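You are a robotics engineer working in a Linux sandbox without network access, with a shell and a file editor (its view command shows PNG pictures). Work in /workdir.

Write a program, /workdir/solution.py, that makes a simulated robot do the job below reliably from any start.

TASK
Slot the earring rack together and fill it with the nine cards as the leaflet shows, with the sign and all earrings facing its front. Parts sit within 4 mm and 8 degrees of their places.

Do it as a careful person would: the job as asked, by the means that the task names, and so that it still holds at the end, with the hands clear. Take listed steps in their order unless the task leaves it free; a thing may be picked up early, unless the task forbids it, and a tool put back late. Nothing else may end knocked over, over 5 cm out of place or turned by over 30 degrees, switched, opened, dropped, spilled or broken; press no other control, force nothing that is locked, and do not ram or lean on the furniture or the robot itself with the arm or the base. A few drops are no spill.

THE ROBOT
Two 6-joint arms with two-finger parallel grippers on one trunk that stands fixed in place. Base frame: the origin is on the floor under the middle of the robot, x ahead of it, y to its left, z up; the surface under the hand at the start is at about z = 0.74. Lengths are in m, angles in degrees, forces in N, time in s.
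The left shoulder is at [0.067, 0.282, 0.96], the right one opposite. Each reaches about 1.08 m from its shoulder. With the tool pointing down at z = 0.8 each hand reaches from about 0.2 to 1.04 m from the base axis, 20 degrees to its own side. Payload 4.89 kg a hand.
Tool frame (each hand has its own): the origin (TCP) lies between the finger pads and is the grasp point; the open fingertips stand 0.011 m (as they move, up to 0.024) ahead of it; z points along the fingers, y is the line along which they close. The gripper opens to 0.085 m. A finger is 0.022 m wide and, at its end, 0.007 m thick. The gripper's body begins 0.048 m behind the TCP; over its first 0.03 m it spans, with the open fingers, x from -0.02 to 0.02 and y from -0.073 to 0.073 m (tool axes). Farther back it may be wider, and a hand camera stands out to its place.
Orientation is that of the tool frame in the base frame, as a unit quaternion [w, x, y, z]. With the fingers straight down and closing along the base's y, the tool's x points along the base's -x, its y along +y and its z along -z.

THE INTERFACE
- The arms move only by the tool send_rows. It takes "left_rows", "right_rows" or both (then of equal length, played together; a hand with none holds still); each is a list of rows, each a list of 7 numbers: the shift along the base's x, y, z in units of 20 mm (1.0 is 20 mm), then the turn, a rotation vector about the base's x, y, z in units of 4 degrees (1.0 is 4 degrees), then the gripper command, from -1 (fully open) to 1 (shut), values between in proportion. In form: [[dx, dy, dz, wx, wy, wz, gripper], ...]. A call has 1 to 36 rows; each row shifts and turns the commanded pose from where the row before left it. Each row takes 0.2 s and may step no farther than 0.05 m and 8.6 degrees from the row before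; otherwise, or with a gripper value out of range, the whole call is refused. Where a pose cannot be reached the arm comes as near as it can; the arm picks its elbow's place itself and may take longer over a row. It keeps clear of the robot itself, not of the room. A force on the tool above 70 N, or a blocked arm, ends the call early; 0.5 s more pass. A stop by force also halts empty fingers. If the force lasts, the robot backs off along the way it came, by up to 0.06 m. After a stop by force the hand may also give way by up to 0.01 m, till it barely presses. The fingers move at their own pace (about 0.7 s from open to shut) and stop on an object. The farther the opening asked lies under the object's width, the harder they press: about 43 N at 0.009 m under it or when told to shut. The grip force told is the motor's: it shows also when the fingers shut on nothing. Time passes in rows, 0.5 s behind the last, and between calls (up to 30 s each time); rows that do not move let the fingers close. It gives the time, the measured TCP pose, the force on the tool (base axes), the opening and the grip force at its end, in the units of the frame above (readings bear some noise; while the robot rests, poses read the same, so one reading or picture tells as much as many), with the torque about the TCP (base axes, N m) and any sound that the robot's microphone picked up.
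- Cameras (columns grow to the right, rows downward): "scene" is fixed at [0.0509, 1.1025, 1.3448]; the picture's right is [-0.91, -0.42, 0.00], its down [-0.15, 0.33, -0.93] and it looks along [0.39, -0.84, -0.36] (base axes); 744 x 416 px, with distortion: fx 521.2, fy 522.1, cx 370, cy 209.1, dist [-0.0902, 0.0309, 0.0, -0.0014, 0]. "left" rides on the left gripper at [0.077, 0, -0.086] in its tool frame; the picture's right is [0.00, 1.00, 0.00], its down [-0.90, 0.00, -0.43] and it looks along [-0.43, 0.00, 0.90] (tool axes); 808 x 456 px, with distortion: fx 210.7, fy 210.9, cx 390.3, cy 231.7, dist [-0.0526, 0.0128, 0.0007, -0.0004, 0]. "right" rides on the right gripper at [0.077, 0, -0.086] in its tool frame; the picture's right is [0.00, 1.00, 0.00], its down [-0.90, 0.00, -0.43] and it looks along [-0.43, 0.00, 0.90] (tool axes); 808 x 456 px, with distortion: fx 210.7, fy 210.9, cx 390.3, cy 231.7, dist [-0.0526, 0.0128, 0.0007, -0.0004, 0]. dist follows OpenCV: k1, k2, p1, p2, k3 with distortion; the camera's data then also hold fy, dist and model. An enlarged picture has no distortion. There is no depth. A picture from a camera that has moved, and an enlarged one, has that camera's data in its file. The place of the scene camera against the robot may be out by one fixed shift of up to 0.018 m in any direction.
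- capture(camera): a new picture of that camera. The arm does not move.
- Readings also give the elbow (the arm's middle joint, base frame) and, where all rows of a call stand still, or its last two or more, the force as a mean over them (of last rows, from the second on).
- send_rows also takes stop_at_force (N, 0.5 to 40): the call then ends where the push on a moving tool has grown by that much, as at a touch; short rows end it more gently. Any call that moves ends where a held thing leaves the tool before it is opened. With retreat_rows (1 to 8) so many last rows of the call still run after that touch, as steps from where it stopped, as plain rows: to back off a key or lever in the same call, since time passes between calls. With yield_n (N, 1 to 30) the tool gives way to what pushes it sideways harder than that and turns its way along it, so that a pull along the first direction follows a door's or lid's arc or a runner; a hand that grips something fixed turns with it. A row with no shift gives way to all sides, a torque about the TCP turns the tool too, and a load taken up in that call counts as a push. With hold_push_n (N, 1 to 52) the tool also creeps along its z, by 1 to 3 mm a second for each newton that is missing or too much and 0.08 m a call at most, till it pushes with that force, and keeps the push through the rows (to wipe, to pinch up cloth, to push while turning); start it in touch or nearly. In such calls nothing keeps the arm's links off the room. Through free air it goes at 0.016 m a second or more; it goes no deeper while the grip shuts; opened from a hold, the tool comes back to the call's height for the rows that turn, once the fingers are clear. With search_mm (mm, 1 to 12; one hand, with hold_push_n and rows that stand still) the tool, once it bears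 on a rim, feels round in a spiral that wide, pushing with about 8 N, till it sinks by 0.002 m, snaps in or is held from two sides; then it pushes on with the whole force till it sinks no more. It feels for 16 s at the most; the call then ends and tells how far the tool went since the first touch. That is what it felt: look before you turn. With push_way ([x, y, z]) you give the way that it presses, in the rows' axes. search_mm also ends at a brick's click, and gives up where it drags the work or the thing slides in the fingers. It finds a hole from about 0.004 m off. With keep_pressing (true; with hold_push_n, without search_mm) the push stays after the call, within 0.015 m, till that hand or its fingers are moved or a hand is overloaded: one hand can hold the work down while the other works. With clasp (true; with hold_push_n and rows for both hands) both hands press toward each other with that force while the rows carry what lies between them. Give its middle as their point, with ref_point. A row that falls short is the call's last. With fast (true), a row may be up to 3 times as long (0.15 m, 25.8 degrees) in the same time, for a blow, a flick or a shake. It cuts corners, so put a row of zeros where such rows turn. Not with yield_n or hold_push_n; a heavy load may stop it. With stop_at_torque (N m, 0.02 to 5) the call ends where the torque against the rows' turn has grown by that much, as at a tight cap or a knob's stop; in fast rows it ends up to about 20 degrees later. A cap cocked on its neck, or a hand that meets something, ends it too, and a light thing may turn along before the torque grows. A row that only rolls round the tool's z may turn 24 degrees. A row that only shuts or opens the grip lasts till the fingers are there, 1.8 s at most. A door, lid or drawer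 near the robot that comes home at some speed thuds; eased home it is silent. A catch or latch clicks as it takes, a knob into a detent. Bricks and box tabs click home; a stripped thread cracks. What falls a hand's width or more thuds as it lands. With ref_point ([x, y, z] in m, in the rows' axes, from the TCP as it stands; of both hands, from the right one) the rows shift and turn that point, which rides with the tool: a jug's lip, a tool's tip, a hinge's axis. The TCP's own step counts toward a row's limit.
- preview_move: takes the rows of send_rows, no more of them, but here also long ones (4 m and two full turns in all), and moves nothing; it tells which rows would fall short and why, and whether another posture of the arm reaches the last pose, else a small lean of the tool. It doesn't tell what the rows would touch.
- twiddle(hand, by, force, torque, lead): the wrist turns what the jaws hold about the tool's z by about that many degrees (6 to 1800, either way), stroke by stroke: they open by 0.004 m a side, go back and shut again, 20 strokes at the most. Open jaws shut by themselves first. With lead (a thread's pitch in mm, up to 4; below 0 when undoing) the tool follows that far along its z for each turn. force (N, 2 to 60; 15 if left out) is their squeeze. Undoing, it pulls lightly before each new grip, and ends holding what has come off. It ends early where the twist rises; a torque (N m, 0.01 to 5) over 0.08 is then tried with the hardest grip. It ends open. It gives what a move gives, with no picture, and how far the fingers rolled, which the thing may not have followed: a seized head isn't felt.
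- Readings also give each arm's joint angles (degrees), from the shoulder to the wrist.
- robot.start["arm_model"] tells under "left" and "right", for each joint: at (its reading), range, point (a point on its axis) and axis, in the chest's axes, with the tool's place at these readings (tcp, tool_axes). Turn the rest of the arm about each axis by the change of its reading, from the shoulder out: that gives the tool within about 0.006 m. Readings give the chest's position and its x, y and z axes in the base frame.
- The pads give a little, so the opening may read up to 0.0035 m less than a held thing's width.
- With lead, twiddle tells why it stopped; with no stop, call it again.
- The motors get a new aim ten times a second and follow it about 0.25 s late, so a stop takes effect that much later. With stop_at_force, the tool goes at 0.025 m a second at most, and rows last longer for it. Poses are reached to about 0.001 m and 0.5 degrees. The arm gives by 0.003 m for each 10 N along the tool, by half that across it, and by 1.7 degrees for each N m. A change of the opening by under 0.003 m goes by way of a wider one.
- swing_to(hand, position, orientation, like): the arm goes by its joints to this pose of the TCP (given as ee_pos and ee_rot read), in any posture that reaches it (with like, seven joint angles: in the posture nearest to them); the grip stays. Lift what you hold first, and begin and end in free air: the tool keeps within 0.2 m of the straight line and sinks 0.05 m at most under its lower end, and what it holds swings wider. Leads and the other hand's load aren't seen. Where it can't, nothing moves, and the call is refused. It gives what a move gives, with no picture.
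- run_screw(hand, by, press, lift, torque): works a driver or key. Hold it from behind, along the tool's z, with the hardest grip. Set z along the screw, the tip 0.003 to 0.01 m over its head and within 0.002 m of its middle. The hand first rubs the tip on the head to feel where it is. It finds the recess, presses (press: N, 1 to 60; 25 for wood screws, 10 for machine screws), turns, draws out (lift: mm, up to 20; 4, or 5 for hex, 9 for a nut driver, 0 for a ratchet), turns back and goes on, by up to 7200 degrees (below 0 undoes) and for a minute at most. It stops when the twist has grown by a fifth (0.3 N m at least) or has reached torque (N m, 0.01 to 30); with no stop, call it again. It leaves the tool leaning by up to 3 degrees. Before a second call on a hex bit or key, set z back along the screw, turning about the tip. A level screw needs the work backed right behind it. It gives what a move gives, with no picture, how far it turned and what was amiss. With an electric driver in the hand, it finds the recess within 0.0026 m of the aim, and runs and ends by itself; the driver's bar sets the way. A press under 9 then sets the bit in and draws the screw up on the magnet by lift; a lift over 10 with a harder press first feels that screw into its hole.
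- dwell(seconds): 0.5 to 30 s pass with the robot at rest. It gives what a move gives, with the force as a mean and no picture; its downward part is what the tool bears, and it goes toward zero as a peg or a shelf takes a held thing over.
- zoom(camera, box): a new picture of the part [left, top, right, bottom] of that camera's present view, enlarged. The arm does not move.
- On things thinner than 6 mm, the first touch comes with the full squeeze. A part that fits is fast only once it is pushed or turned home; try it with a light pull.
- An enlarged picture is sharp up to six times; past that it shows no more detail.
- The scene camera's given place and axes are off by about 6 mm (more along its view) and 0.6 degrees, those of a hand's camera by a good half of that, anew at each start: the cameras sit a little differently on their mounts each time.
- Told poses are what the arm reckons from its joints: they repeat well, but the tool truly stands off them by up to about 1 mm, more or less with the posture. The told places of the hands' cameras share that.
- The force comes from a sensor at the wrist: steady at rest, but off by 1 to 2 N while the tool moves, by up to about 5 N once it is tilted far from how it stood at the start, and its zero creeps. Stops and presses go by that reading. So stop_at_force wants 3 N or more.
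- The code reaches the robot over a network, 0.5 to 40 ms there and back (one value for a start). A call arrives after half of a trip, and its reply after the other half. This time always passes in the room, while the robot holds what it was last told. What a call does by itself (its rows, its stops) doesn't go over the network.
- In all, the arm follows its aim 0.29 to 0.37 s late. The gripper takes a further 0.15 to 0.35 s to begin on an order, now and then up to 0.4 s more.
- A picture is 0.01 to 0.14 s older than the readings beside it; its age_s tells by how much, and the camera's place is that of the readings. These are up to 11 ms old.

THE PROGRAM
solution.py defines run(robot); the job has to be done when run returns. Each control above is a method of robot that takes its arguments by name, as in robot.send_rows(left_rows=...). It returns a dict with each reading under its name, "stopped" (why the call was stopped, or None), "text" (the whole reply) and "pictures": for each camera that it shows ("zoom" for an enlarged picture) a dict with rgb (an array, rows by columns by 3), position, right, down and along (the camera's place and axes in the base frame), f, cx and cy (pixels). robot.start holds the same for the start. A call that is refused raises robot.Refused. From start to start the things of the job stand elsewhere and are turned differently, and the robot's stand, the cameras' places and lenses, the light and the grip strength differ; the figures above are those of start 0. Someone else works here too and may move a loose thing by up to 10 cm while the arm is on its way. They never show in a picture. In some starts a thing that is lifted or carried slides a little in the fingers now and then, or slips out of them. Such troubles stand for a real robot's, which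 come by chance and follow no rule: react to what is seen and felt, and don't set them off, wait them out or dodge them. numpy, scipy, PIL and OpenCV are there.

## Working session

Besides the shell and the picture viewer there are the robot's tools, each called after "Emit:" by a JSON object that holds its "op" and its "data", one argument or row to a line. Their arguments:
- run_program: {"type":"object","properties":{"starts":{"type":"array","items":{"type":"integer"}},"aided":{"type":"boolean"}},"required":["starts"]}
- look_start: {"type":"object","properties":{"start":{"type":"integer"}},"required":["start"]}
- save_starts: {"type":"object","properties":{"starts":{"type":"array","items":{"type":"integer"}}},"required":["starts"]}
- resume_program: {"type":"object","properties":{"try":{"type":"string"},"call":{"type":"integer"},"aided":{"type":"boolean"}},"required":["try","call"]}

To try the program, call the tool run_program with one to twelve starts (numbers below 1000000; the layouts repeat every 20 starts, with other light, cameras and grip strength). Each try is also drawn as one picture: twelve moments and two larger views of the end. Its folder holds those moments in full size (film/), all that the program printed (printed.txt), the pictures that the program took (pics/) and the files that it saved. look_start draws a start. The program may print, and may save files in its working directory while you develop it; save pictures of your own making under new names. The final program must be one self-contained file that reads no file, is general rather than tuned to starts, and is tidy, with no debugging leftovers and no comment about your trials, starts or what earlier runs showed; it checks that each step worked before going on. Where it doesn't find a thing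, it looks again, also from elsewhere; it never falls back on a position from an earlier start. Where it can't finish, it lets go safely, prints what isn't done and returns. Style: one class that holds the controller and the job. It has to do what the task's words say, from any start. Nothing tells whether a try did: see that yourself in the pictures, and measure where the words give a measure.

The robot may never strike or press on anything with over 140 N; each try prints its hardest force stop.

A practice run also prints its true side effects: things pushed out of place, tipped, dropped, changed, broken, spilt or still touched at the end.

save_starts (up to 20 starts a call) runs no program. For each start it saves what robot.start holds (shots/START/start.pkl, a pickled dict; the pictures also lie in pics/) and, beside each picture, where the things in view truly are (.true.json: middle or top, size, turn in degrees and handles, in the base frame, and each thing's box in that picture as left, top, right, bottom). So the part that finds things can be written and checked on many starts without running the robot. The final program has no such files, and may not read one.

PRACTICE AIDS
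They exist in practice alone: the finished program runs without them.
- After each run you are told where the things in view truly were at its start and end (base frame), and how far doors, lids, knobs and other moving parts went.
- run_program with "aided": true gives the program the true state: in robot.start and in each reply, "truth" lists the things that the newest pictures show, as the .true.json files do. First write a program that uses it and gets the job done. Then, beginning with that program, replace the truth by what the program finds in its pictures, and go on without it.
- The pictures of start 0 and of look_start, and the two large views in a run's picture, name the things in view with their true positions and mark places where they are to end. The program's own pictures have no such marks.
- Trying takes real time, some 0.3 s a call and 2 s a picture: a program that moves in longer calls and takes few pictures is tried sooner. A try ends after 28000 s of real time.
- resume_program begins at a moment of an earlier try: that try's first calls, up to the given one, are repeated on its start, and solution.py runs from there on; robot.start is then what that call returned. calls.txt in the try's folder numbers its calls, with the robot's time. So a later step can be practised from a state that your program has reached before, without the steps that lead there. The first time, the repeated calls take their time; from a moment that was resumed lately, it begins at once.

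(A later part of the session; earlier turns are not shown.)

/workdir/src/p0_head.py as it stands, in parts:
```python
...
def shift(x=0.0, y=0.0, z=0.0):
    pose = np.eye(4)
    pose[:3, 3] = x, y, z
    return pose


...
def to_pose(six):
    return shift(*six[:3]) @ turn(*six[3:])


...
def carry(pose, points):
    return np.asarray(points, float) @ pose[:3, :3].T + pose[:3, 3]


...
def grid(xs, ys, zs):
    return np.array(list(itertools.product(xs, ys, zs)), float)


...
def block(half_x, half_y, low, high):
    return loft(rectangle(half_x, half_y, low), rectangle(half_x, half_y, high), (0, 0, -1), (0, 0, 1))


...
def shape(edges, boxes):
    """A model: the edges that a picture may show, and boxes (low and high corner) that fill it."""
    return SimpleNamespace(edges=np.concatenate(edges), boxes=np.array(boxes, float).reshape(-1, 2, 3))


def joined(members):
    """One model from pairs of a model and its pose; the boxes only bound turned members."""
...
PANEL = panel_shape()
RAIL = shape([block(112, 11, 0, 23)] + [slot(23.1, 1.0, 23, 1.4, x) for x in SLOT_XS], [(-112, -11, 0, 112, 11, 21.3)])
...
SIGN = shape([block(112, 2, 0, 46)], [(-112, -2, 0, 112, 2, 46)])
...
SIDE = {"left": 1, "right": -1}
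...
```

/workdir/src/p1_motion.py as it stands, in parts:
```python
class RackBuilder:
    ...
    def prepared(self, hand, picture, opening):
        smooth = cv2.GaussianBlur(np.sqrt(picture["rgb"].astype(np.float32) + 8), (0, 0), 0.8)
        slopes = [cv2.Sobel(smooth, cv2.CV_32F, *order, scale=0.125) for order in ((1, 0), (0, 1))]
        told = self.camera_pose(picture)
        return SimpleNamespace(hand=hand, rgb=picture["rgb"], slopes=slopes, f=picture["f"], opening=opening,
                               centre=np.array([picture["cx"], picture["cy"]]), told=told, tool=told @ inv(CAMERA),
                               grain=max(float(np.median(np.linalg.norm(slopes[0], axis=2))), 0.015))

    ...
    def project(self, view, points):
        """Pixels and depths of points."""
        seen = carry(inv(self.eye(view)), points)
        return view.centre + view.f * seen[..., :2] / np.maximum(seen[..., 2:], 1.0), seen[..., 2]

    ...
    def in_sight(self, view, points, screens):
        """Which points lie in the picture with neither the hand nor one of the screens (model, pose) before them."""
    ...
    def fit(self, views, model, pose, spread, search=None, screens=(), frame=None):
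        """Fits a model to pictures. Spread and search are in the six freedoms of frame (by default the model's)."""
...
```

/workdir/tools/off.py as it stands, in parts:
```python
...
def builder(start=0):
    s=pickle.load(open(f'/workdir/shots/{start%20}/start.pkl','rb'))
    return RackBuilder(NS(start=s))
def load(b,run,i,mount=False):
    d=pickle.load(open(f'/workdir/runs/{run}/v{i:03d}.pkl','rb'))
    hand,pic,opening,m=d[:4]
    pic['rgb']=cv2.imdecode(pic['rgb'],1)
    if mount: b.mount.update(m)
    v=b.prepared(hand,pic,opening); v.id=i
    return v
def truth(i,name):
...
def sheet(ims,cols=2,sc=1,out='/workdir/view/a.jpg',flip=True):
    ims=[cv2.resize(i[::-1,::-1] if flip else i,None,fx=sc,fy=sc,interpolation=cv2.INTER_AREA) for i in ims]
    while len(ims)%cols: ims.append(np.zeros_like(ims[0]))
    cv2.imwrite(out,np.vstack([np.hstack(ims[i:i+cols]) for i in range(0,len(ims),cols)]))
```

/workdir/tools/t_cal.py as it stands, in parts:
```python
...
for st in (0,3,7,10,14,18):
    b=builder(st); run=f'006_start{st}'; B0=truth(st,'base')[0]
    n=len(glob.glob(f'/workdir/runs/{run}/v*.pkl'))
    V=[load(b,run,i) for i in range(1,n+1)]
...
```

View /workdir/view/a.jpg

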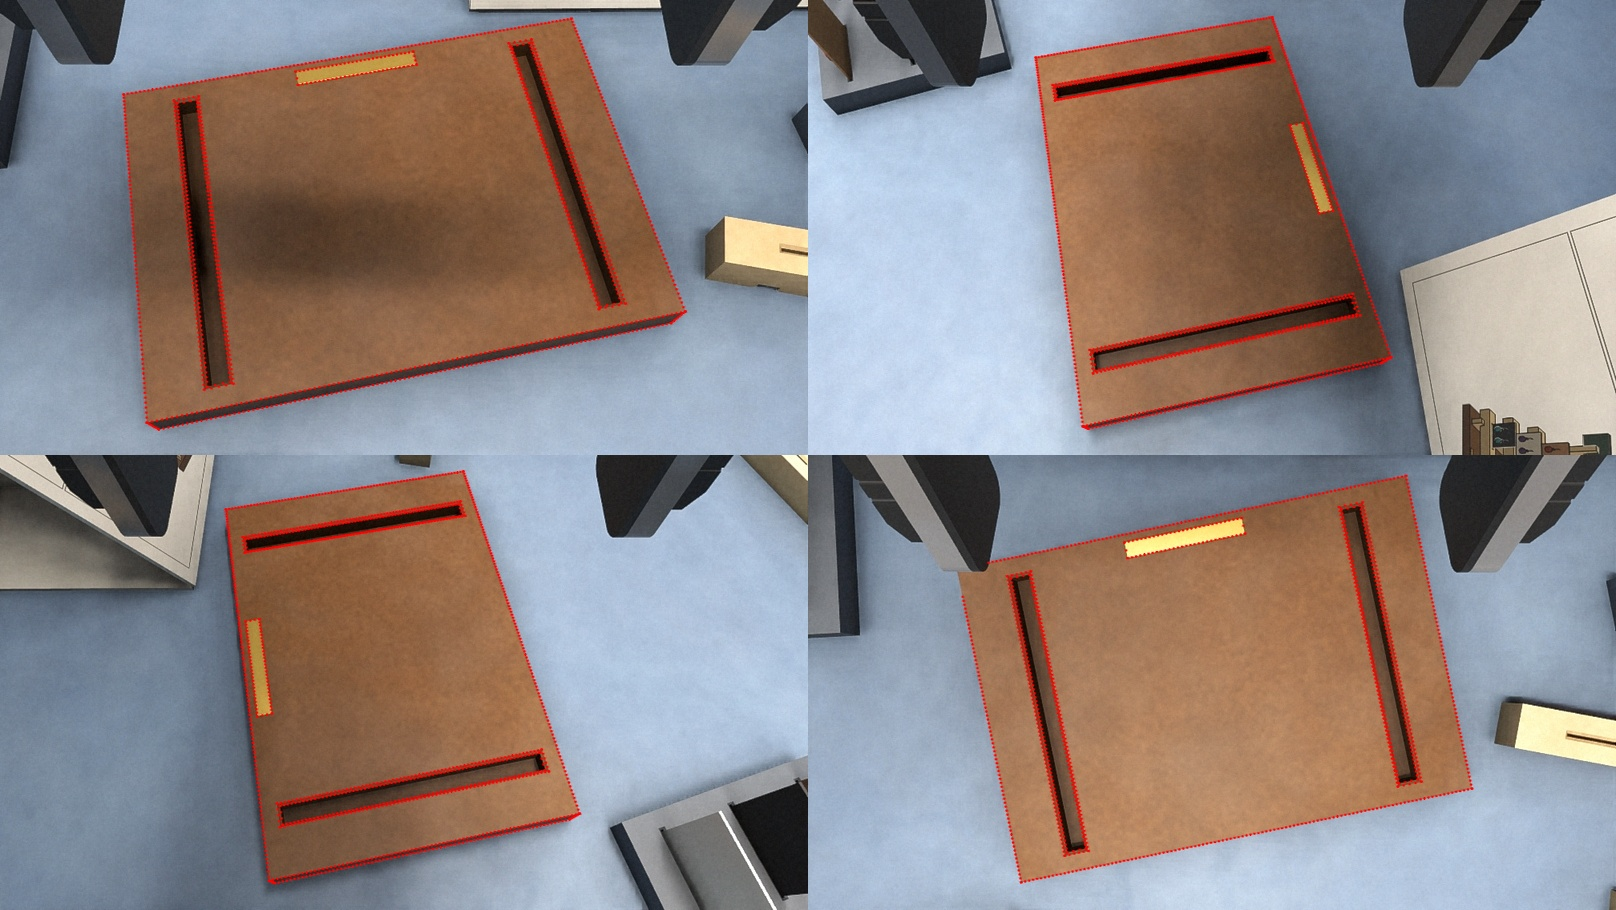

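```bash
cd /workdir; cat > tools/t_col.py <<'E'
from off import *
ims=[]
for st in (0,3,7,10,14,18):
    b=builder(st); run=f'006_start{st}'
    n=len(glob.glob(f'/workdir/runs/{run}/v*.pkl'))
    V=[load(b,run,i) for i in range(1,n+1)]
    for h in SIDE:
        W=[v for v in V if v.hand==h][:3]
        if st in (7,18): ims+=[v.rgb[:,:,::-1] for v in W]
        for v in W[:2]:
            L=np.log(cv2.GaussianBlur(v.rgb.astype('f4'),(0,0),1)+6)
            F=np.dstack([L[...,0]-L[...,2],L[...,1]-(L[...,0]+L[...,2])/2,L[...,1]])
            def col(P):
                P=P[b.in_sight(v,P,[])]
                if not len(P): return None
                u=b.project(v,P)[0].astype(int); return np.median(F[u[:,1],u[:,0]],0)
            sel=(F[...,0]<np.percentile(F[...,0],40))&(F[...,2]>4)
            t=np.median(F[sel],0)
            s=f'{st} {h[0]} table {t}'
            tray=truth(st,'card'); C=tray[0].copy(); C[:3,3]=np.mean([c[:3,3] for c in tray],0)
            for name,P in (('base',carry(truth(st,'base')[0],grid((-50,0,50),(-40,0,40),(12,)))),('rail',np.concatenate([carry(r,grid((-100,100),(-5,5),(23,))) for r in truth(st,'rail')])),
                ('pan',np.concatenate([carry(r,grid((0,),(0,30,60),(30,50))) for r in truth(st,'panel')])),('tray',carry(C,grid((-36,36,-105,105),(-20,20),(10,)))),('sign',carry(truth(st,'sign')[0],grid((-80,80,-70,70),(-2,),(25,35))))):
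                c=col(P)
                if c is not None: s+=f' {name} {c-t}'
            print(re.sub(' +',' ',s))
sheet(ims,3,0.75)
E
cd tools; python3 t_col.py
```

```text
0 l table [-0.19 0.02 4.89] base [ 1.04 0.02 -0.45] rail [0.7 0.07 0.3 ] pan [ 0.74 0.07 -0.34] tray [ 0.22 -0.01 -0.21] sign [ 0.22 0.18 -1.27]
0 l table [-0.19 0.02 4.88] base [ 1. 0.02 -0.31] rail [0.72 0.07 0.38] pan [ 0.71 0.08 -0.14] tray [ 0.21 -0. 0.01] sign [ 0.56 0.11 -0.6 ]
0 r table [-0.12 0.01 4.84] base [ 1.02 0.03 -0.38] rail [0.7 0.07 0.31] pan [ 0.69 0.07 -0.39] tray [ 0.19 -0.01 -0.22] sign [ 0.04 0.23 -1.3 ]
0 r table [-0.12 0.01 4.71] base [ 0.95 0. -0.13] rail [0.71 0.08 0.41] pan [ 0.66 0.07 -0.2 ] tray [ 0.03 -0.02 -0.86] sign [ 0.21 0.14 -1.2 ]
3 l table [-0.22 -0. 5.18] base [ 1.01 0.02 -0.48] rail [0.53 0.09 0.32] pan [ 0.63 0.08 -0.18] tray [ 0.19 -0. -0.16] sign [ 0.21 0.12 -1.17]
3 l table [-0.23 -0. 5.08] base [ 0.97 0.02 -0.29] rail [0.52 0.1 0.43] pan [0.64 0.07 0.02]
3 r table [-0.2 0. 5.07] base [ 0.98 0.03 -0.33] rail [0.58 0.08 0.38] pan [ 0.65 0.07 -0.53] tray [ 0.15 0. -0.7 ] sign [ 0.07 0.2 -1.27]
3 r table [-0.18 -0. 4.93] base [ 0.9 0.02 -0.05] rail [0.51 0.1 0.56] pan [ 0.62 0.07 -0.3 ] sign [0.52 0.07 0.2 ]
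7 l table [-0.28 0.02 5.16] base [ 1.02 0.03 -0.43] rail [0.65 0.08 0.27] pan [ 0.59 0.07 -0.66] tray [ 0.19 0. -0.25] sign [ 0.01 0.21 -1.28]
7 l table [-0.29 0.02 5.07] base [ 0.99 0.02 -0.42] rail [0.67 0.08 0.34] pan [ 0.63 0.08 -0.61] tray [ 0.19 -0. -0.12] sign [ 0.14 0.16 -1.16]
7 r table [-0.33 0.02 5.02] base [ 1. 0.03 -0.32] rail [0.66 0.07 0.27] tray [ 0.14 -0.01 -0.22] sign [ 0.02 0.21 -1.27]
7 r table [-0.33 0.02 4.83] base [ 0.95 0.01 -0.18] rail [0.7 0.07 0.33] pan [ 0.69 0.06 -0.7 ] tray [ 0.14 0. -0.24] sign [ 0.05 0.14 -1.39]
10 l table [-0.31 0.01 5.12] base [ 0.95 0.02 -0.29] rail [0.66 0.07 0.29] pan [ 0.71 0.07 -0.36] tray [ 0.2 0. -0.27] sign [ 0.17 0.07 -1.15]
10 l table [-0.32 0.01 5.05] rail [0.66 0.07 0.34] pan [ 0.67 0.07 -0.18] sign [0.6 0.06 0.26]
10 r table [-0.3 0.02 4.98] base [ 0.95 0.02 -0.19] rail [0.65 0.07 0.38] pan [ 0.7 0.07 -0.16] tray [-0.02 0. -0.91] sign [ 0.02 0.21 -1.24]
10 r table [-0.3 0.02 4.99] rail [0.62 0.07 0.49] sign [0.59 0.06 0.1 ]
14 l table [-0.2 -0. 5.04] base [ 0.98 0.01 -0.4 ] rail [0.68 0.08 0.17] tray [ 0.19 -0. -0.34]
14 l table [-0.21 -0. 4.96] base [ 1.02 0.03 -0.29] rail [0.68 0.08 0.38] pan [ 0.7 0.08 -0.46] tray [ 0.22 -0. -0.38] sign [ 0.07 0.16 -1.23]
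14 r table [-0.14 0. 4.77] base [ 0.97 0.02 -0.32] rail [0.68 0.08 0.26] tray [ 0.18 0. -0.51] sign [ 0.01 0.23 -1.24]
14 r table [-0.13 0. 4.75] base [ 0.98 0.02 -0.14] rail [0.65 0.07 0.34] pan [ 0.67 0.07 -0.35] tray [ 0.17 -0.01 -0.24] sign [ 0.3 0.18 -0.92]
18 l table [-0.21 0.01 4.75] base [ 1. 0.02 -0.46] rail [0.71 0.08 0.37] pan [ 0.73 0.08 -0.12] tray [ 0.2 -0. -0.2] sign [ 0.05 0.19 -1.34]
18 l table [-0.21 0.01 4.66] base [ 0.96 0.02 -0.28] rail [0.71 0.08 0.43] pan [ 0.68 0.07 -0.86] sign [ 0.23 0.01 -0.62]
18 r table [-0.15 0. 4.74] base [ 1.02 0.03 -0.35] rail [0.7 0.08 0.27] pan [ 0.58 0.07 -0.94] tray [-0.01 0.01 -1.19] sign [ 0.05 0.24 -1.37]
18 r table [-0.14 0. 4.63] base [ 0.96 0.01 -0.13] rail [0.67 0.07 0.45] sign [0.62 0.06 0.34]
```

View /workdir/view/a.jpg

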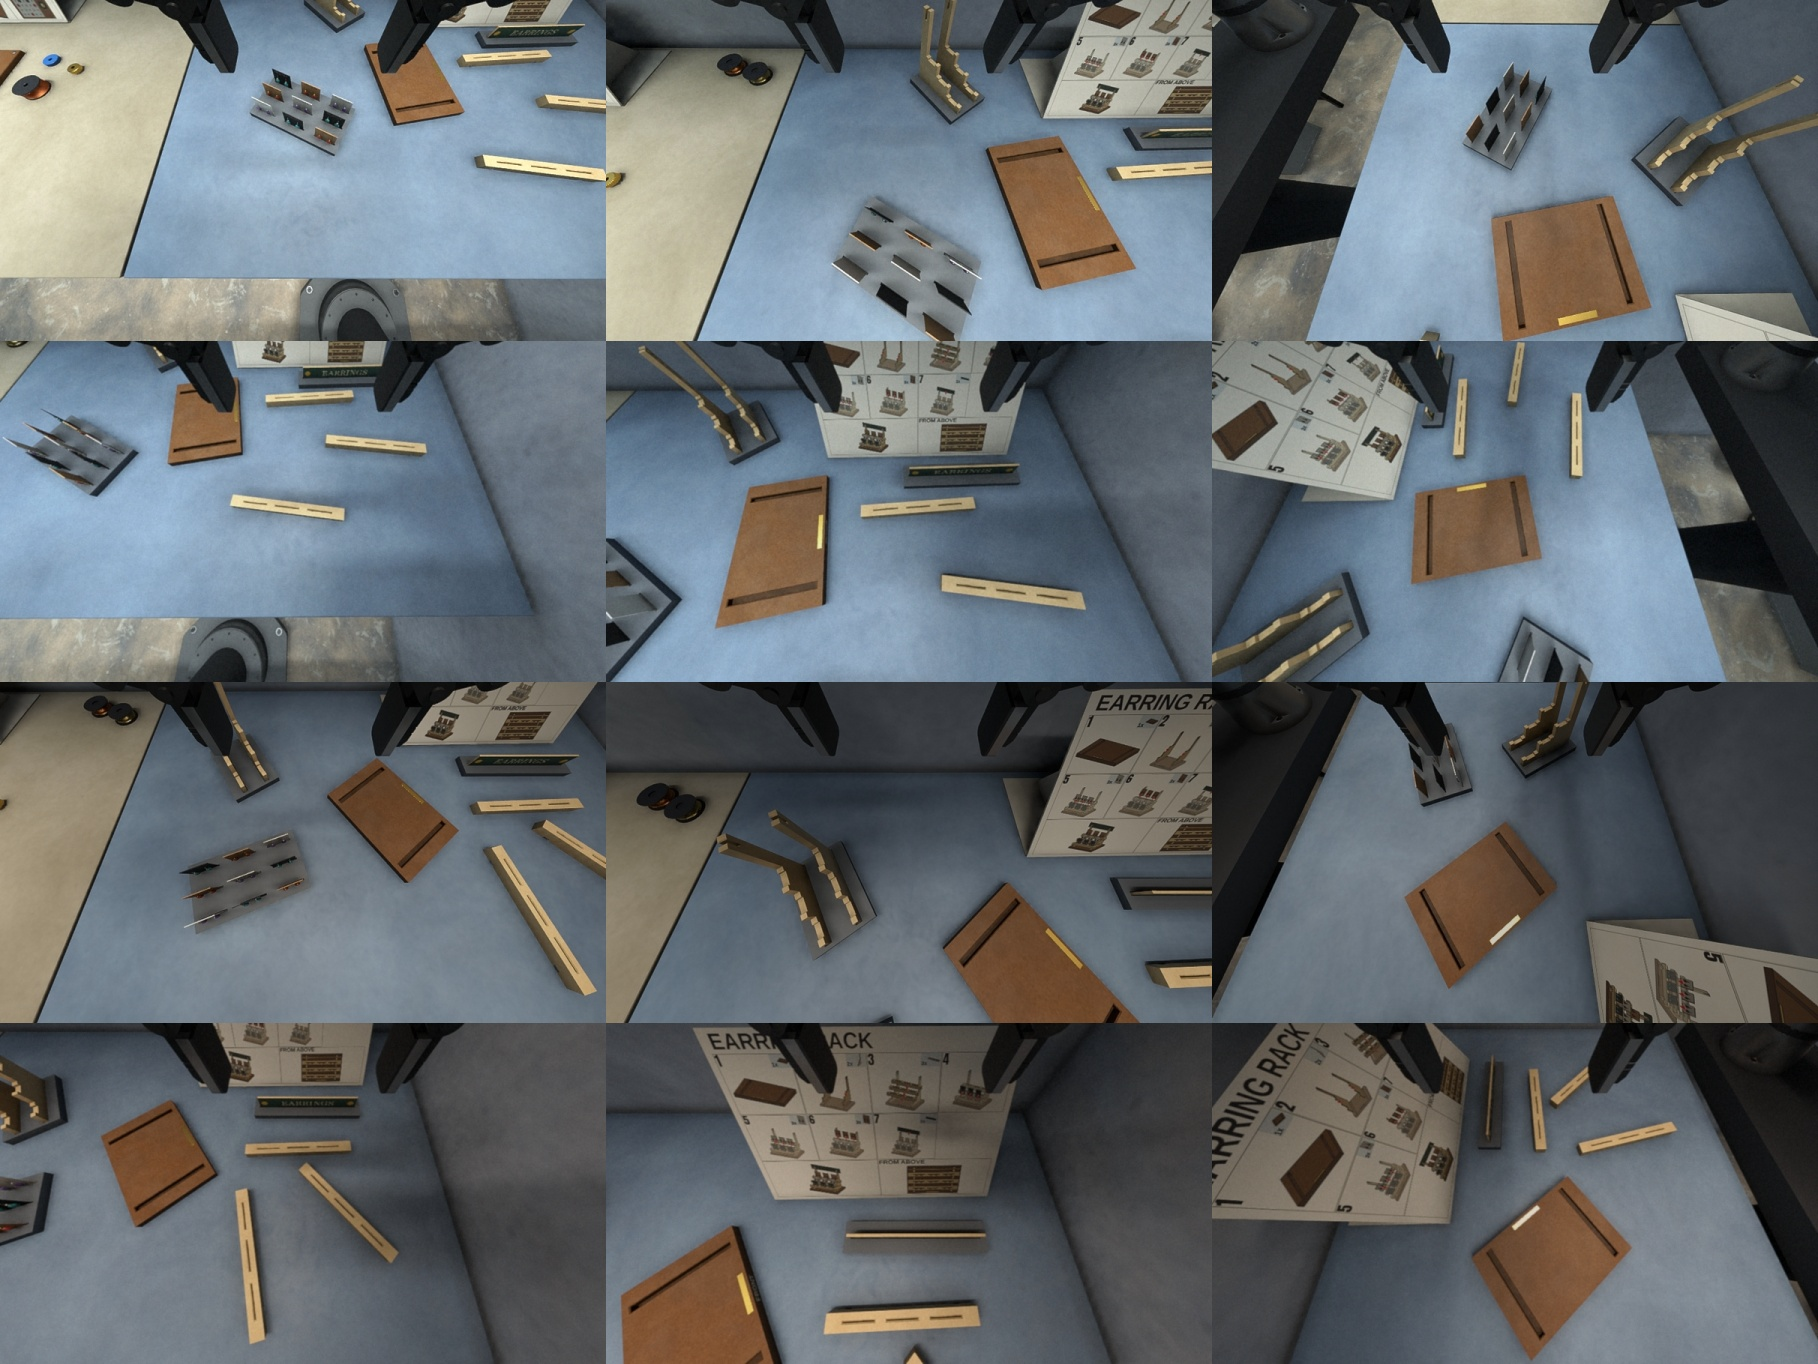

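```bash
cd /workdir; cat > tools/t_dim.py <<'E'
from off import *
b=builder(7)
b.mount['left']=to_pose([1.66,-1.83,0.93,-0.06,0.15,-0.21]); b.mount['right']=to_pose([0.42,-2.76,-0.02,0.07,0.02,0.25])
def V(n,h): return b.prepared(h,pickle.load(open(f'/workdir/runs/004_start7/{n}.pkl','rb'))['pictures']['zoom'],85.3)
def scan(v,pose,a,c,axis,thr=4):
    P=np.linspace(a,c,1500); u=b.project(v,carry(pose,P))[0].astype('f4')
    g=np.sqrt(sum((cv2.remap(s,u[None],None,cv2.INTER_CUBIC)[0]**2).sum(1) for s in v.slopes))/v.grain
    g=np.convolve(g,np.ones(5)/5,'same')
    return [(round(float(P[i,axis]),2),int(g[i])) for i in range(1,1499) if g[i]>g[i-1] and g[i]>=g[i+1] and g[i]>thr]
r=[t for t in truth(7,'rail') if abs(t[0,3]-509)<2][0]
vs=[V(n,'right') for n in ('railt_z','railt_z1')]
f=b.fit(vs,RAIL,r,(3,3,1,.3,.3,2),(4,4,0,0,0,2)); print(f.moved,f.match); R=f.pose
print('rail across',scan(vs[1],R,(64,-13,23),(64,13,23),1), 'throat',scan(vs[1],R,(64,-3,21.6),(64,3,21.6),1))
print('rail along',scan(vs[1],R,(25,0,23),(115,0,23),0,3),'throat',scan(vs[1],R,(36,0,21.6),(92,0,21.6),0,3))
vs=[V(n,'right') for n in ('rail_z','rail_z1')]
f=b.fit(vs,RAIL,r,(3,3,1,.3,.3,2),(4,4,0,0,0,2)); print(f.moved,f.match); R=f.pose
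print('notch z',scan(vs[1],R,(85,11,-2),(85,11,25),2),'x',scan(vs[1],R,(70,11,3),(100,11,3),0),scan(vs[1],R,(70,11,0.3),(100,11,0.3),0))
cs=truth(7,'card'); C=cs[0].copy(); C[:3,3]=np.mean([c[:3,3] for c in cs],0); C[2,3]=740
v=V('cardst_z','left'); v1=V('cardst_z1','left'); v2=V('cards_z','left')
for z in (16,18):
  print('tray',z,scan(v,C,(-130,20,z),(130,20,z),0),scan(v,C,(36,-75,z),(36,75,z),1))
print('tray oblique',scan(v2,C,(36,-75,16),(36,75,16),1))
print('card top',scan(v1,C,(-30,-1.,71),(30,-1.,71),0),scan(v1,C,(0,-6,71),(0,6,71),1))
print('slot',scan(v1,C,(-30,0.8,16),(30,0.8,16),0),scan(v1,C,(50,-6,16),(50,6,16),1),scan(v1,C,(48.3,-6,16),(48.3,6,16),1))
S=truth(7,'sign')[0]; v=V('sign_z','right')
f=b.fit([v],shape([block(112,2,12,46)],SIGN.boxes),S,(3,3,1,2,.3,2),(4,4,0,0,0,2)); print(f.moved,f.match); S=f.pose
print('sign face z',scan(v,S,(75,-2,0),(75,-2,50),2),'dot x',scan(v,S,(70,-2,25),(120,-2,25),0),'z',scan(v,S,(97,-2,10),(97,-2,45),2))
for z in (10,12): print('holder',z,scan(v,S,(75,-50,z),(75,0,z),1),scan(v,S,(100,-12,z),(140,-12,z),0))
print('front face',scan(v,S,(75,-22,-10),(75,-22,16),2))
P=truth(7,'panel'); Q=P[0].copy(); Q[:3,3]=(P[0][:3,3]+P[1][:3,3])/2
v=V('pan_z','left'); two=joined([(PANEL,shift(-27)),(PANEL,shift(27))])
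f=b.fit([v],two,Q,(3,3,1,.3,.3,2),(4,4,0,0,0,2)); print(f.moved,f.match); Q=f.pose
for z in (10,12): print('pholder',z,scan(v,Q,(-80,0,z),(-28,0,z),0),scan(v,Q,(-40,-95,z),(-40,95,z),1))
print('side',scan(v,Q,(-47,0,-10),(-47,0,16),2))
E
cd tools; python3 t_dim.py
```

```text
[-1.1  -0.01  0.3  -0.04 -0.1  -0.19] 0.9336734693877551
rail across [(-11.87, 4), (-10.97, 62), (-9.84, 4), (-2.28, 24), (-0.79, 54), (-0.39, 39), (0.01, 7), (0.49, 11), (0.93, 39), (1.66, 4), (2.42, 20), (11.11, 61), (12.03, 4)] throat [(-2.31, 25), (-0.83, 55), (-0.44, 38), (-0.02, 7), (0.47, 9), (0.91, 39), (2.36, 23)]
rail along [(25.84, 3), (27.04, 3), (30.7, 3), (32.14, 3), (33.89, 3), (39.41, 12), (40.61, 33), (42.29, 3), (43.61, 3), (45.17, 3), (45.53, 3), (47.39, 3), (48.72, 3), (50.1, 3), (50.76, 3), (52.02, 3), (52.8, 4), (53.58, 3), (56.22, 4), (57.42, 4), (58.98, 4), (60.3, 4), (61.02, 3), (61.98, 7), (62.46, 7), (63.25, 7), (63.97, 8), (64.93, 5), (66.07, 8), (67.03, 6), (67.81, 8), (68.83, 9), (69.49, 8), (70.21, 8), (71.41, 7), (72.19, 9), (73.21, 8), (74.77, 8), (75.25, 8), (76.21, 7), (77.05, 6), (77.96, 9), (79.28, 8), (80.18, 5), (81.2, 9), (82.34, 41), (83.12, 3), (83.6, 4), (84.08, 5), (84.56, 5), (85.64, 11), (86.3, 98), (87.86, 3), (88.52, 23), (100.11, 3), (107.07, 3), (110.68, 3), (112.0, 37)] throat [(36.78, 3), (39.7, 13), (40.89, 36), (41.72, 3), (42.58, 4), (43.96, 3), (45.49, 4), (45.83, 3), (49.11, 3), (49.82, 3), (50.49, 4), (50.98, 3), (52.4, 3), (53.15, 4), (53.97, 3), (56.58, 4), (57.89, 4), (58.3, 3), (59.42, 5), (60.77, 4), (61.44, 4), (62.37, 7), (62.94, 7), (63.68, 8), (64.47, 7), (65.4, 5), (66.52, 9), (68.31, 8), (68.65, 8), (69.32, 9), (69.96, 9), (70.71, 8), (71.94, 7), (72.72, 10), (73.81, 9), (75.3, 8), (75.75, 8), (76.09, 8), (76.8, 7), (77.58, 7), (78.51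, 9), (79.78, 9), (80.12, 8), (80.79, 6), (81.76, 9), (82.92, 44), (83.71, 4), (84.19, 4), (84.72, 6), (85.24, 5), (86.28, 12), (86.96, 103), (88.49, 3), (89.2, 25), (89.76, 3)]
[-0.91  0.2   0.49 -0.24 -0.09 -0.38] 0.9088319088319088
notch z [(0.07, 74), (0.85, 21), (1.87, 5), (2.29, 7), (3.26, 7), (4.83, 96), (8.41, 4), (13.42, 5), (13.89, 4), (22.98, 90)] x [(72.5, 4), (75.56, 4), (79.63, 4), (80.17, 85), (80.91, 7), (81.19, 9), (81.83, 12), (82.81, 10), (83.19, 8), (83.75, 6), (84.25, 5), (85.37, 7), (86.19, 7), (86.63, 12), (87.17, 13), (87.69, 8), (88.47, 35), (89.05, 10), (89.83, 41), (91.03, 4), (93.4, 4), (99.06, 5)] [(70.04, 21), (71.28, 23), (71.42, 24), (72.2, 23), (72.84, 22), (73.56, 21), (74.24, 21), (75.44, 23), (77.18, 25), (77.81, 26), (78.43, 25), (79.05, 30), (79.95, 56), (80.99, 57), (82.03, 57), (83.03, 60), (83.83, 60), (85.15, 58), (85.95, 58), (86.87, 62), (87.87, 57), (88.67, 57), (89.79, 62), (89.97, 63), (90.93, 32), (92.05, 21), (93.2, 18), (93.92, 19), (95.08, 21), (95.62, 20), (96.84, 21), (98.52, 18), (99.14, 17), (99.26, 18), (99.86, 18)]
tray 16 [(-104.85, 9), (-77.62, 4), (-73.8, 4), (-69.81, 8), (-62.53, 6), (-54.03, 5), (-45.7, 4), (-36.51, 5), (3.73, 4), (106.58, 27)] [(-54.89, 10), (-42.18, 7), (-29.47, 5), (-26.47, 4), (-1.65, 6), (-0.05, 4), (11.96, 4), (34.27, 6), (37.17, 6), (39.58, 7), (49.48, 4), (51.08, 5), (52.79, 5), (54.59, 5), (61.79, 9), (63.39, 7), (65.89, 5)]
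tray 18 [(-103.98, 9), (-87.85, 4), (-76.92, 5), (-73.11, 5), (-68.95, 8), (-61.83, 6), (-53.68, 4), (-52.29, 4), (-45.88, 4), (-38.94, 4), (-36.51, 5), (-21.77, 4), (2.34, 4), (105.72, 27)] [(-54.39, 10), (-41.78, 6), (-29.27, 4), (-1.45, 7), (0.05, 4), (11.76, 4), (23.87, 4), (34.17, 6), (36.97, 6), (39.18, 7), (49.08, 4), (50.58, 4), (52.28, 5), (53.19, 5), (54.29, 4), (61.29, 9), (62.79, 6), (65.29, 5)]
tray oblique [(-67.29, 5), (-65.19, 12), (-63.69, 39), (-54.09, 52), (-42.08, 6), (-41.08, 5), (-6.15, 4), (-1.25, 5), (0.25, 8), (19.76, 5), (39.88, 4), (62.69, 34)]
card top [(-21.43, 4), (-13.03, 32), (-10.67, 25), (-9.95, 49), (-9.63, 34), (-8.83, 50), (-7.75, 41), (-7.22, 11), (-6.06, 10), (-4.82, 51), (-1.22, 4), (-0.54, 4), (1.38, 4), (2.38, 4), (3.34, 5), (5.3, 42), (5.9, 7), (6.26, 6), (7.63, 10), (8.39, 55), (9.27, 53), (9.75, 55), (10.67, 20), (11.39, 42), (11.83, 16), (12.23, 17), (12.71, 16), (13.51, 49), (16.07, 4), (26.36, 4), (28.4, 4), (29.6, 5)] [(-4.99, 4), (-2.51, 4), (0.62, 55), (1.08, 127), (2.41, 160), (2.79, 19), (3.44, 53), (5.61, 4)]
slot [(-15.47, 26), (-12.71, 62), (-11.31, 24), (-9.75, 60), (-8.95, 6), (-7.99, 8), (-6.42, 22), (-5.42, 11), (-4.7, 10), (-3.58, 7), (-3.22, 6), (-1.9, 5), (4.9, 4), (6.7, 4), (7.67, 4), (8.47, 31), (9.71, 12), (11.23, 8), (11.95, 68), (13.55, 11), (14.15, 15), (14.87, 79), (15.67, 10), (17.51, 40)] [(-4.55, 4), (-0.28, 4), (0.98, 5), (1.2, 5), (1.73, 74), (2.77, 60), (3.37, 41), (4.17, 109), (4.74, 12), (5.28, 67), (5.87, 5)] [(-3.2, 4), (-0.3, 4), (3.25, 32), (4.78, 21)]
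[ 1.39  1.26  0.54  1.6   0.   -0.44] 0.7472527472527473
sign face z [(1.3, 4), (8.14, 48), (10.87, 5), (11.97, 5), (22.75, 6), (24.52, 5), (26.75, 4), (37.69, 4), (45.86, 88), (48.9, 12)] dot x [(70.9, 4), (71.93, 4), (80.71, 4), (83.08, 4), (86.68, 4), (88.08, 4), (89.58, 6), (92.92, 35), (106.79, 36), (112.16, 44)] z [(10.05, 5), (15.67, 4), (18.94, 37), (31.74, 42), (37.88, 4), (44.95, 10)]
holder 10 [(-48.3, 4), (-44.63, 5), (-38.69, 43), (-37.29, 4), (-36.96, 4), (-25.22, 35), (-3.94, 46), (-1.1, 4)] [(106.4, 4), (125.08, 17)]
holder 12 [(-49.6, 5), (-45.96, 4), (-40.33, 44), (-38.16, 4), (-33.32, 4), (-30.19, 4), (-27.02, 34), (-6.0, 45), (-3.87, 5), (-2.1, 5), (-0.07, 4)] [(123.46, 20)]
front face [(-9.97, 42), (-1.21, 4), (-1.17, 4), (6.56, 30)]
[ 0.7  -0.41 -1.24 -0.05 -0.07  0.37] 0.8818681318681318
pholder 10 [(-77.5, 8), (-74.41, 59), (-72.09, 5), (-71.54, 4), (-68.31, 5), (-52.04, 45), (-40.25, 5), (-30.12, 11)] [(-78.78, 18), (-59.0, 5), (-53.3, 4), (-41.64, 5), (-30.48, 4), (-28.2, 5), (-11.09, 5), (-7.92, 5), (-5.26, 5), (-1.58, 6), (0.95, 5), (4.88, 6), (11.72, 7), (19.08, 6), (20.22, 6), (24.78, 5), (27.82, 4), (29.09, 4), (30.86, 4), (33.65, 4), (35.55, 5), (38.72, 5), (41.26, 5), (46.45, 5), (50.38, 4), (51.9, 4), (57.61, 6), (62.42, 5), (67.24, 4), (75.86, 4), (78.9, 6), (81.31, 5)]
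pholder 12 [(-79.93, 8), (-76.88, 59), (-74.59, 5), (-74.03, 4), (-70.88, 5), (-54.78, 45), (-43.09, 5), (-33.06, 11), (-28.07, 9)] [(-78.02, 21), (47.09, 4), (50.0, 4), (53.3, 5), (65.47, 4), (78.14, 5), (81.31, 4), (84.61, 4)]
side [(-9.97, 5), (-6.7, 5), (6.29, 45), (14.73, 5)]
```

```bash
cd /workdir; ls; ls src tools runs | head -80; cat src/p0_head.py
```

```text
pics
runs
shots
solution.py
src
start0
tools
view
runs:
002_start1
003_start1
004_start7
005_start3
006_start0
006_start10
006_start14
006_start18
006_start3
006_start7

src:
dbg.py
p0_head.py
p1_motion.py

tools:
lib0.py
mont.py
off.py
overview.py
reach.py
rect.py
t_cal.py
t_col.py
t_dim.py
"""Slots the earring rack together and fills it with the nine cards, as its leaflet shows.

Lengths are in millimetres and angles in degrees; a pose is a 4 x 4 matrix in the robot's base frame.
Every part has its own frame: x along the rack's width, y towards its back, z up.
"""
import itertools
from types import SimpleNamespace

import cv2
import numpy as np
from scipy.spatial.transform import Rotation


def shift(x=0.0, y=0.0, z=0.0):
    pose = np.eye(4)
    pose[:3, 3] = x, y, z
    return pose


def turn(x=0.0, y=0.0, z=0.0):
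    """The pose that turns by this rotation vector."""
    pose = np.eye(4)
    pose[:3, :3] = Rotation.from_rotvec([x, y, z], degrees=True).as_matrix()
    return pose


def to_pose(six):
    return shift(*six[:3]) @ turn(*six[3:])


def to_six(pose):
    return np.r_[pose[:3, 3], Rotation.from_matrix(pose[:3, :3]).as_rotvec(degrees=True)]


def inv(pose):
    return np.linalg.inv(pose)


def carry(pose, points):
    return np.asarray(points, float) @ pose[:3, :3].T + pose[:3, 3]


def unit(vector):
    return vector / np.maximum(np.linalg.norm(vector, axis=-1, keepdims=True), 1e-9)


def heading(pose):
    return np.degrees(np.arctan2(pose[1, 0], pose[0, 0]))


def grid(xs, ys, zs):
    return np.array(list(itertools.product(xs, ys, zs)), float)


def rectangle(half_x, half_y, z, x=0.0, y=0.0):
    return np.array([[x + i * half_x, y + j * half_y, z] for i, j in ((-1, -1), (1, -1), (1, 1), (-1, 1))])


def loft(first, second, first_cap, second_cap):
    """Edges (both ends and the normals of both faces) of the walls between two polygons."""
    ahead = np.roll(first, -1, axis=0)
    walls = unit(np.cross(ahead - first, second - first))
    edges = []
    for k, wall in enumerate(walls):
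        edges.append([first[k], ahead[k], wall, first_cap])
        edges.append([second[k], second[(k + 1) % len(walls)], wall, second_cap])
        edges.append([first[k], second[k], wall, walls[k - 1]])
    return np.array(edges, float)


def block(half_x, half_y, low, high):
    return loft(rectangle(half_x, half_y, low), rectangle(half_x, half_y, high), (0, 0, -1), (0, 0, 1))


def slot(half_x, half_y, top, chamfer, x=0.0, y=0.0):
    """Edges of the chamfered mouth of a slot."""
    mouth = rectangle(half_x + chamfer, half_y + chamfer, top, x, y)
    throat = rectangle(half_x, half_y, top - chamfer, x, y)
    edges = loft(mouth, throat, (0, 0, 1), (0, 0, 0))
    return edges[np.arange(len(edges)) % 3 != 2]


def shape(edges, boxes):
    """A model: the edges that a picture may show, and boxes (low and high corner) that fill it."""
    return SimpleNamespace(edges=np.concatenate(edges), boxes=np.array(boxes, float).reshape(-1, 2, 3))


def joined(members):
    """One model from pairs of a model and its pose; the boxes only bound turned members."""
    edges, boxes = [], []
    for model, pose in members:
        edges.append(np.concatenate([carry(pose, model.edges[:, :2]), model.edges[:, 2:] @ pose[:3, :3].T], axis=1))
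        boxes.append(np.sort(carry(pose, model.boxes), axis=1))
    return shape(edges, np.concatenate(boxes))


def panel_shape():
    outline, boxes, front = [(-70, 0)], [], -70
    for y, floor in STEPS:
        back = min(y + 20, 50)
        outline += [(front, floor + 6), (y - 12.5, floor + 6), (y - 11.3, floor + 4.8), (y - 11.3, floor),
                    (y + 11.3, floor), (y + 11.3, floor + 4.8), (y + 12.5, floor + 6), (back, floor + 6)]
        boxes += [(front, 0, 70, floor), (front, 0, y - 11.6, floor + 5.6), (y + 11.6, 0, 70, floor + 5.6)]
        front = back
    outline += [(50, 200), (56.5, 200), (57.7, 198.8), (57.7, 178), (62.3, 178), (62.3, 198.8), (63.5, 200),
                (70, 200), (70, 0)]
    boxes += [(50, 0, 70, 178), (50, 0, 57.4, 199.6), (62.6, 0, 70, 199.6)]
    right, left = (np.array([(x, y, z) for y, z in outline]) for x in (4.5, -4.5))
    return shape([loft(right, left, (1, 0, 0), (-1, 0, 0))], [(-4.5, a, b, 4.5, c, d) for a, b, c, d in boxes])


TABLE = 740.0
PANEL_XS = (-85.0, 85.0)
STEPS = ((-48.0, 30.0), (-8.0, 60.0), (32.0, 90.0))    # middle and floor of a panel's notches
SLOT_XS = (-64.0, 0.0, 64.0)

# The origin is the middle of the underside; the base's lies on the level of its slots' floors.
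BASE = shape([block(115, 80, -6, 12), block(30, 4, 12, 12.3)[1::3] + [[0, -72, 0], [0, -72, 0], [0, 0, 0], [0, 0, 0]]]
             + [slot(4.8, 70.3, 12, 1.2, x) for x in PANEL_XS], [(-115, -80, -6, 115, 80, 10.6)])
PANEL = panel_shape()
RAIL = shape([block(112, 11, 0, 23)] + [slot(23.1, 1.0, 23, 1.4, x) for x in SLOT_XS], [(-112, -11, 0, 112, 11, 21.3)])
CARD = shape([block(22.5, 0.75, 0, 64)], [(-22.5, -0.75, 0, 22.5, 0.75, 64)]
             + [(x - 5, -5.5, 16, x + 5, -0.75, 48) for x in (-10, 10)])
SIGN = shape([block(112, 2, 0, 46)], [(-112, -2, 0, 112, 2, 46)])

DOWN = turn(y=180)
CAMERA = shift(77, 0, -86.2) @ turn(y=-25.5) @ turn(z=90)    # a hand's camera in its tool frame
LENS = SimpleNamespace(f=210.7, cx=390.3, cy=231.7, width=808, height=456)
SIDE = {"left": 1, "right": -1}
OPEN = 85.3
```

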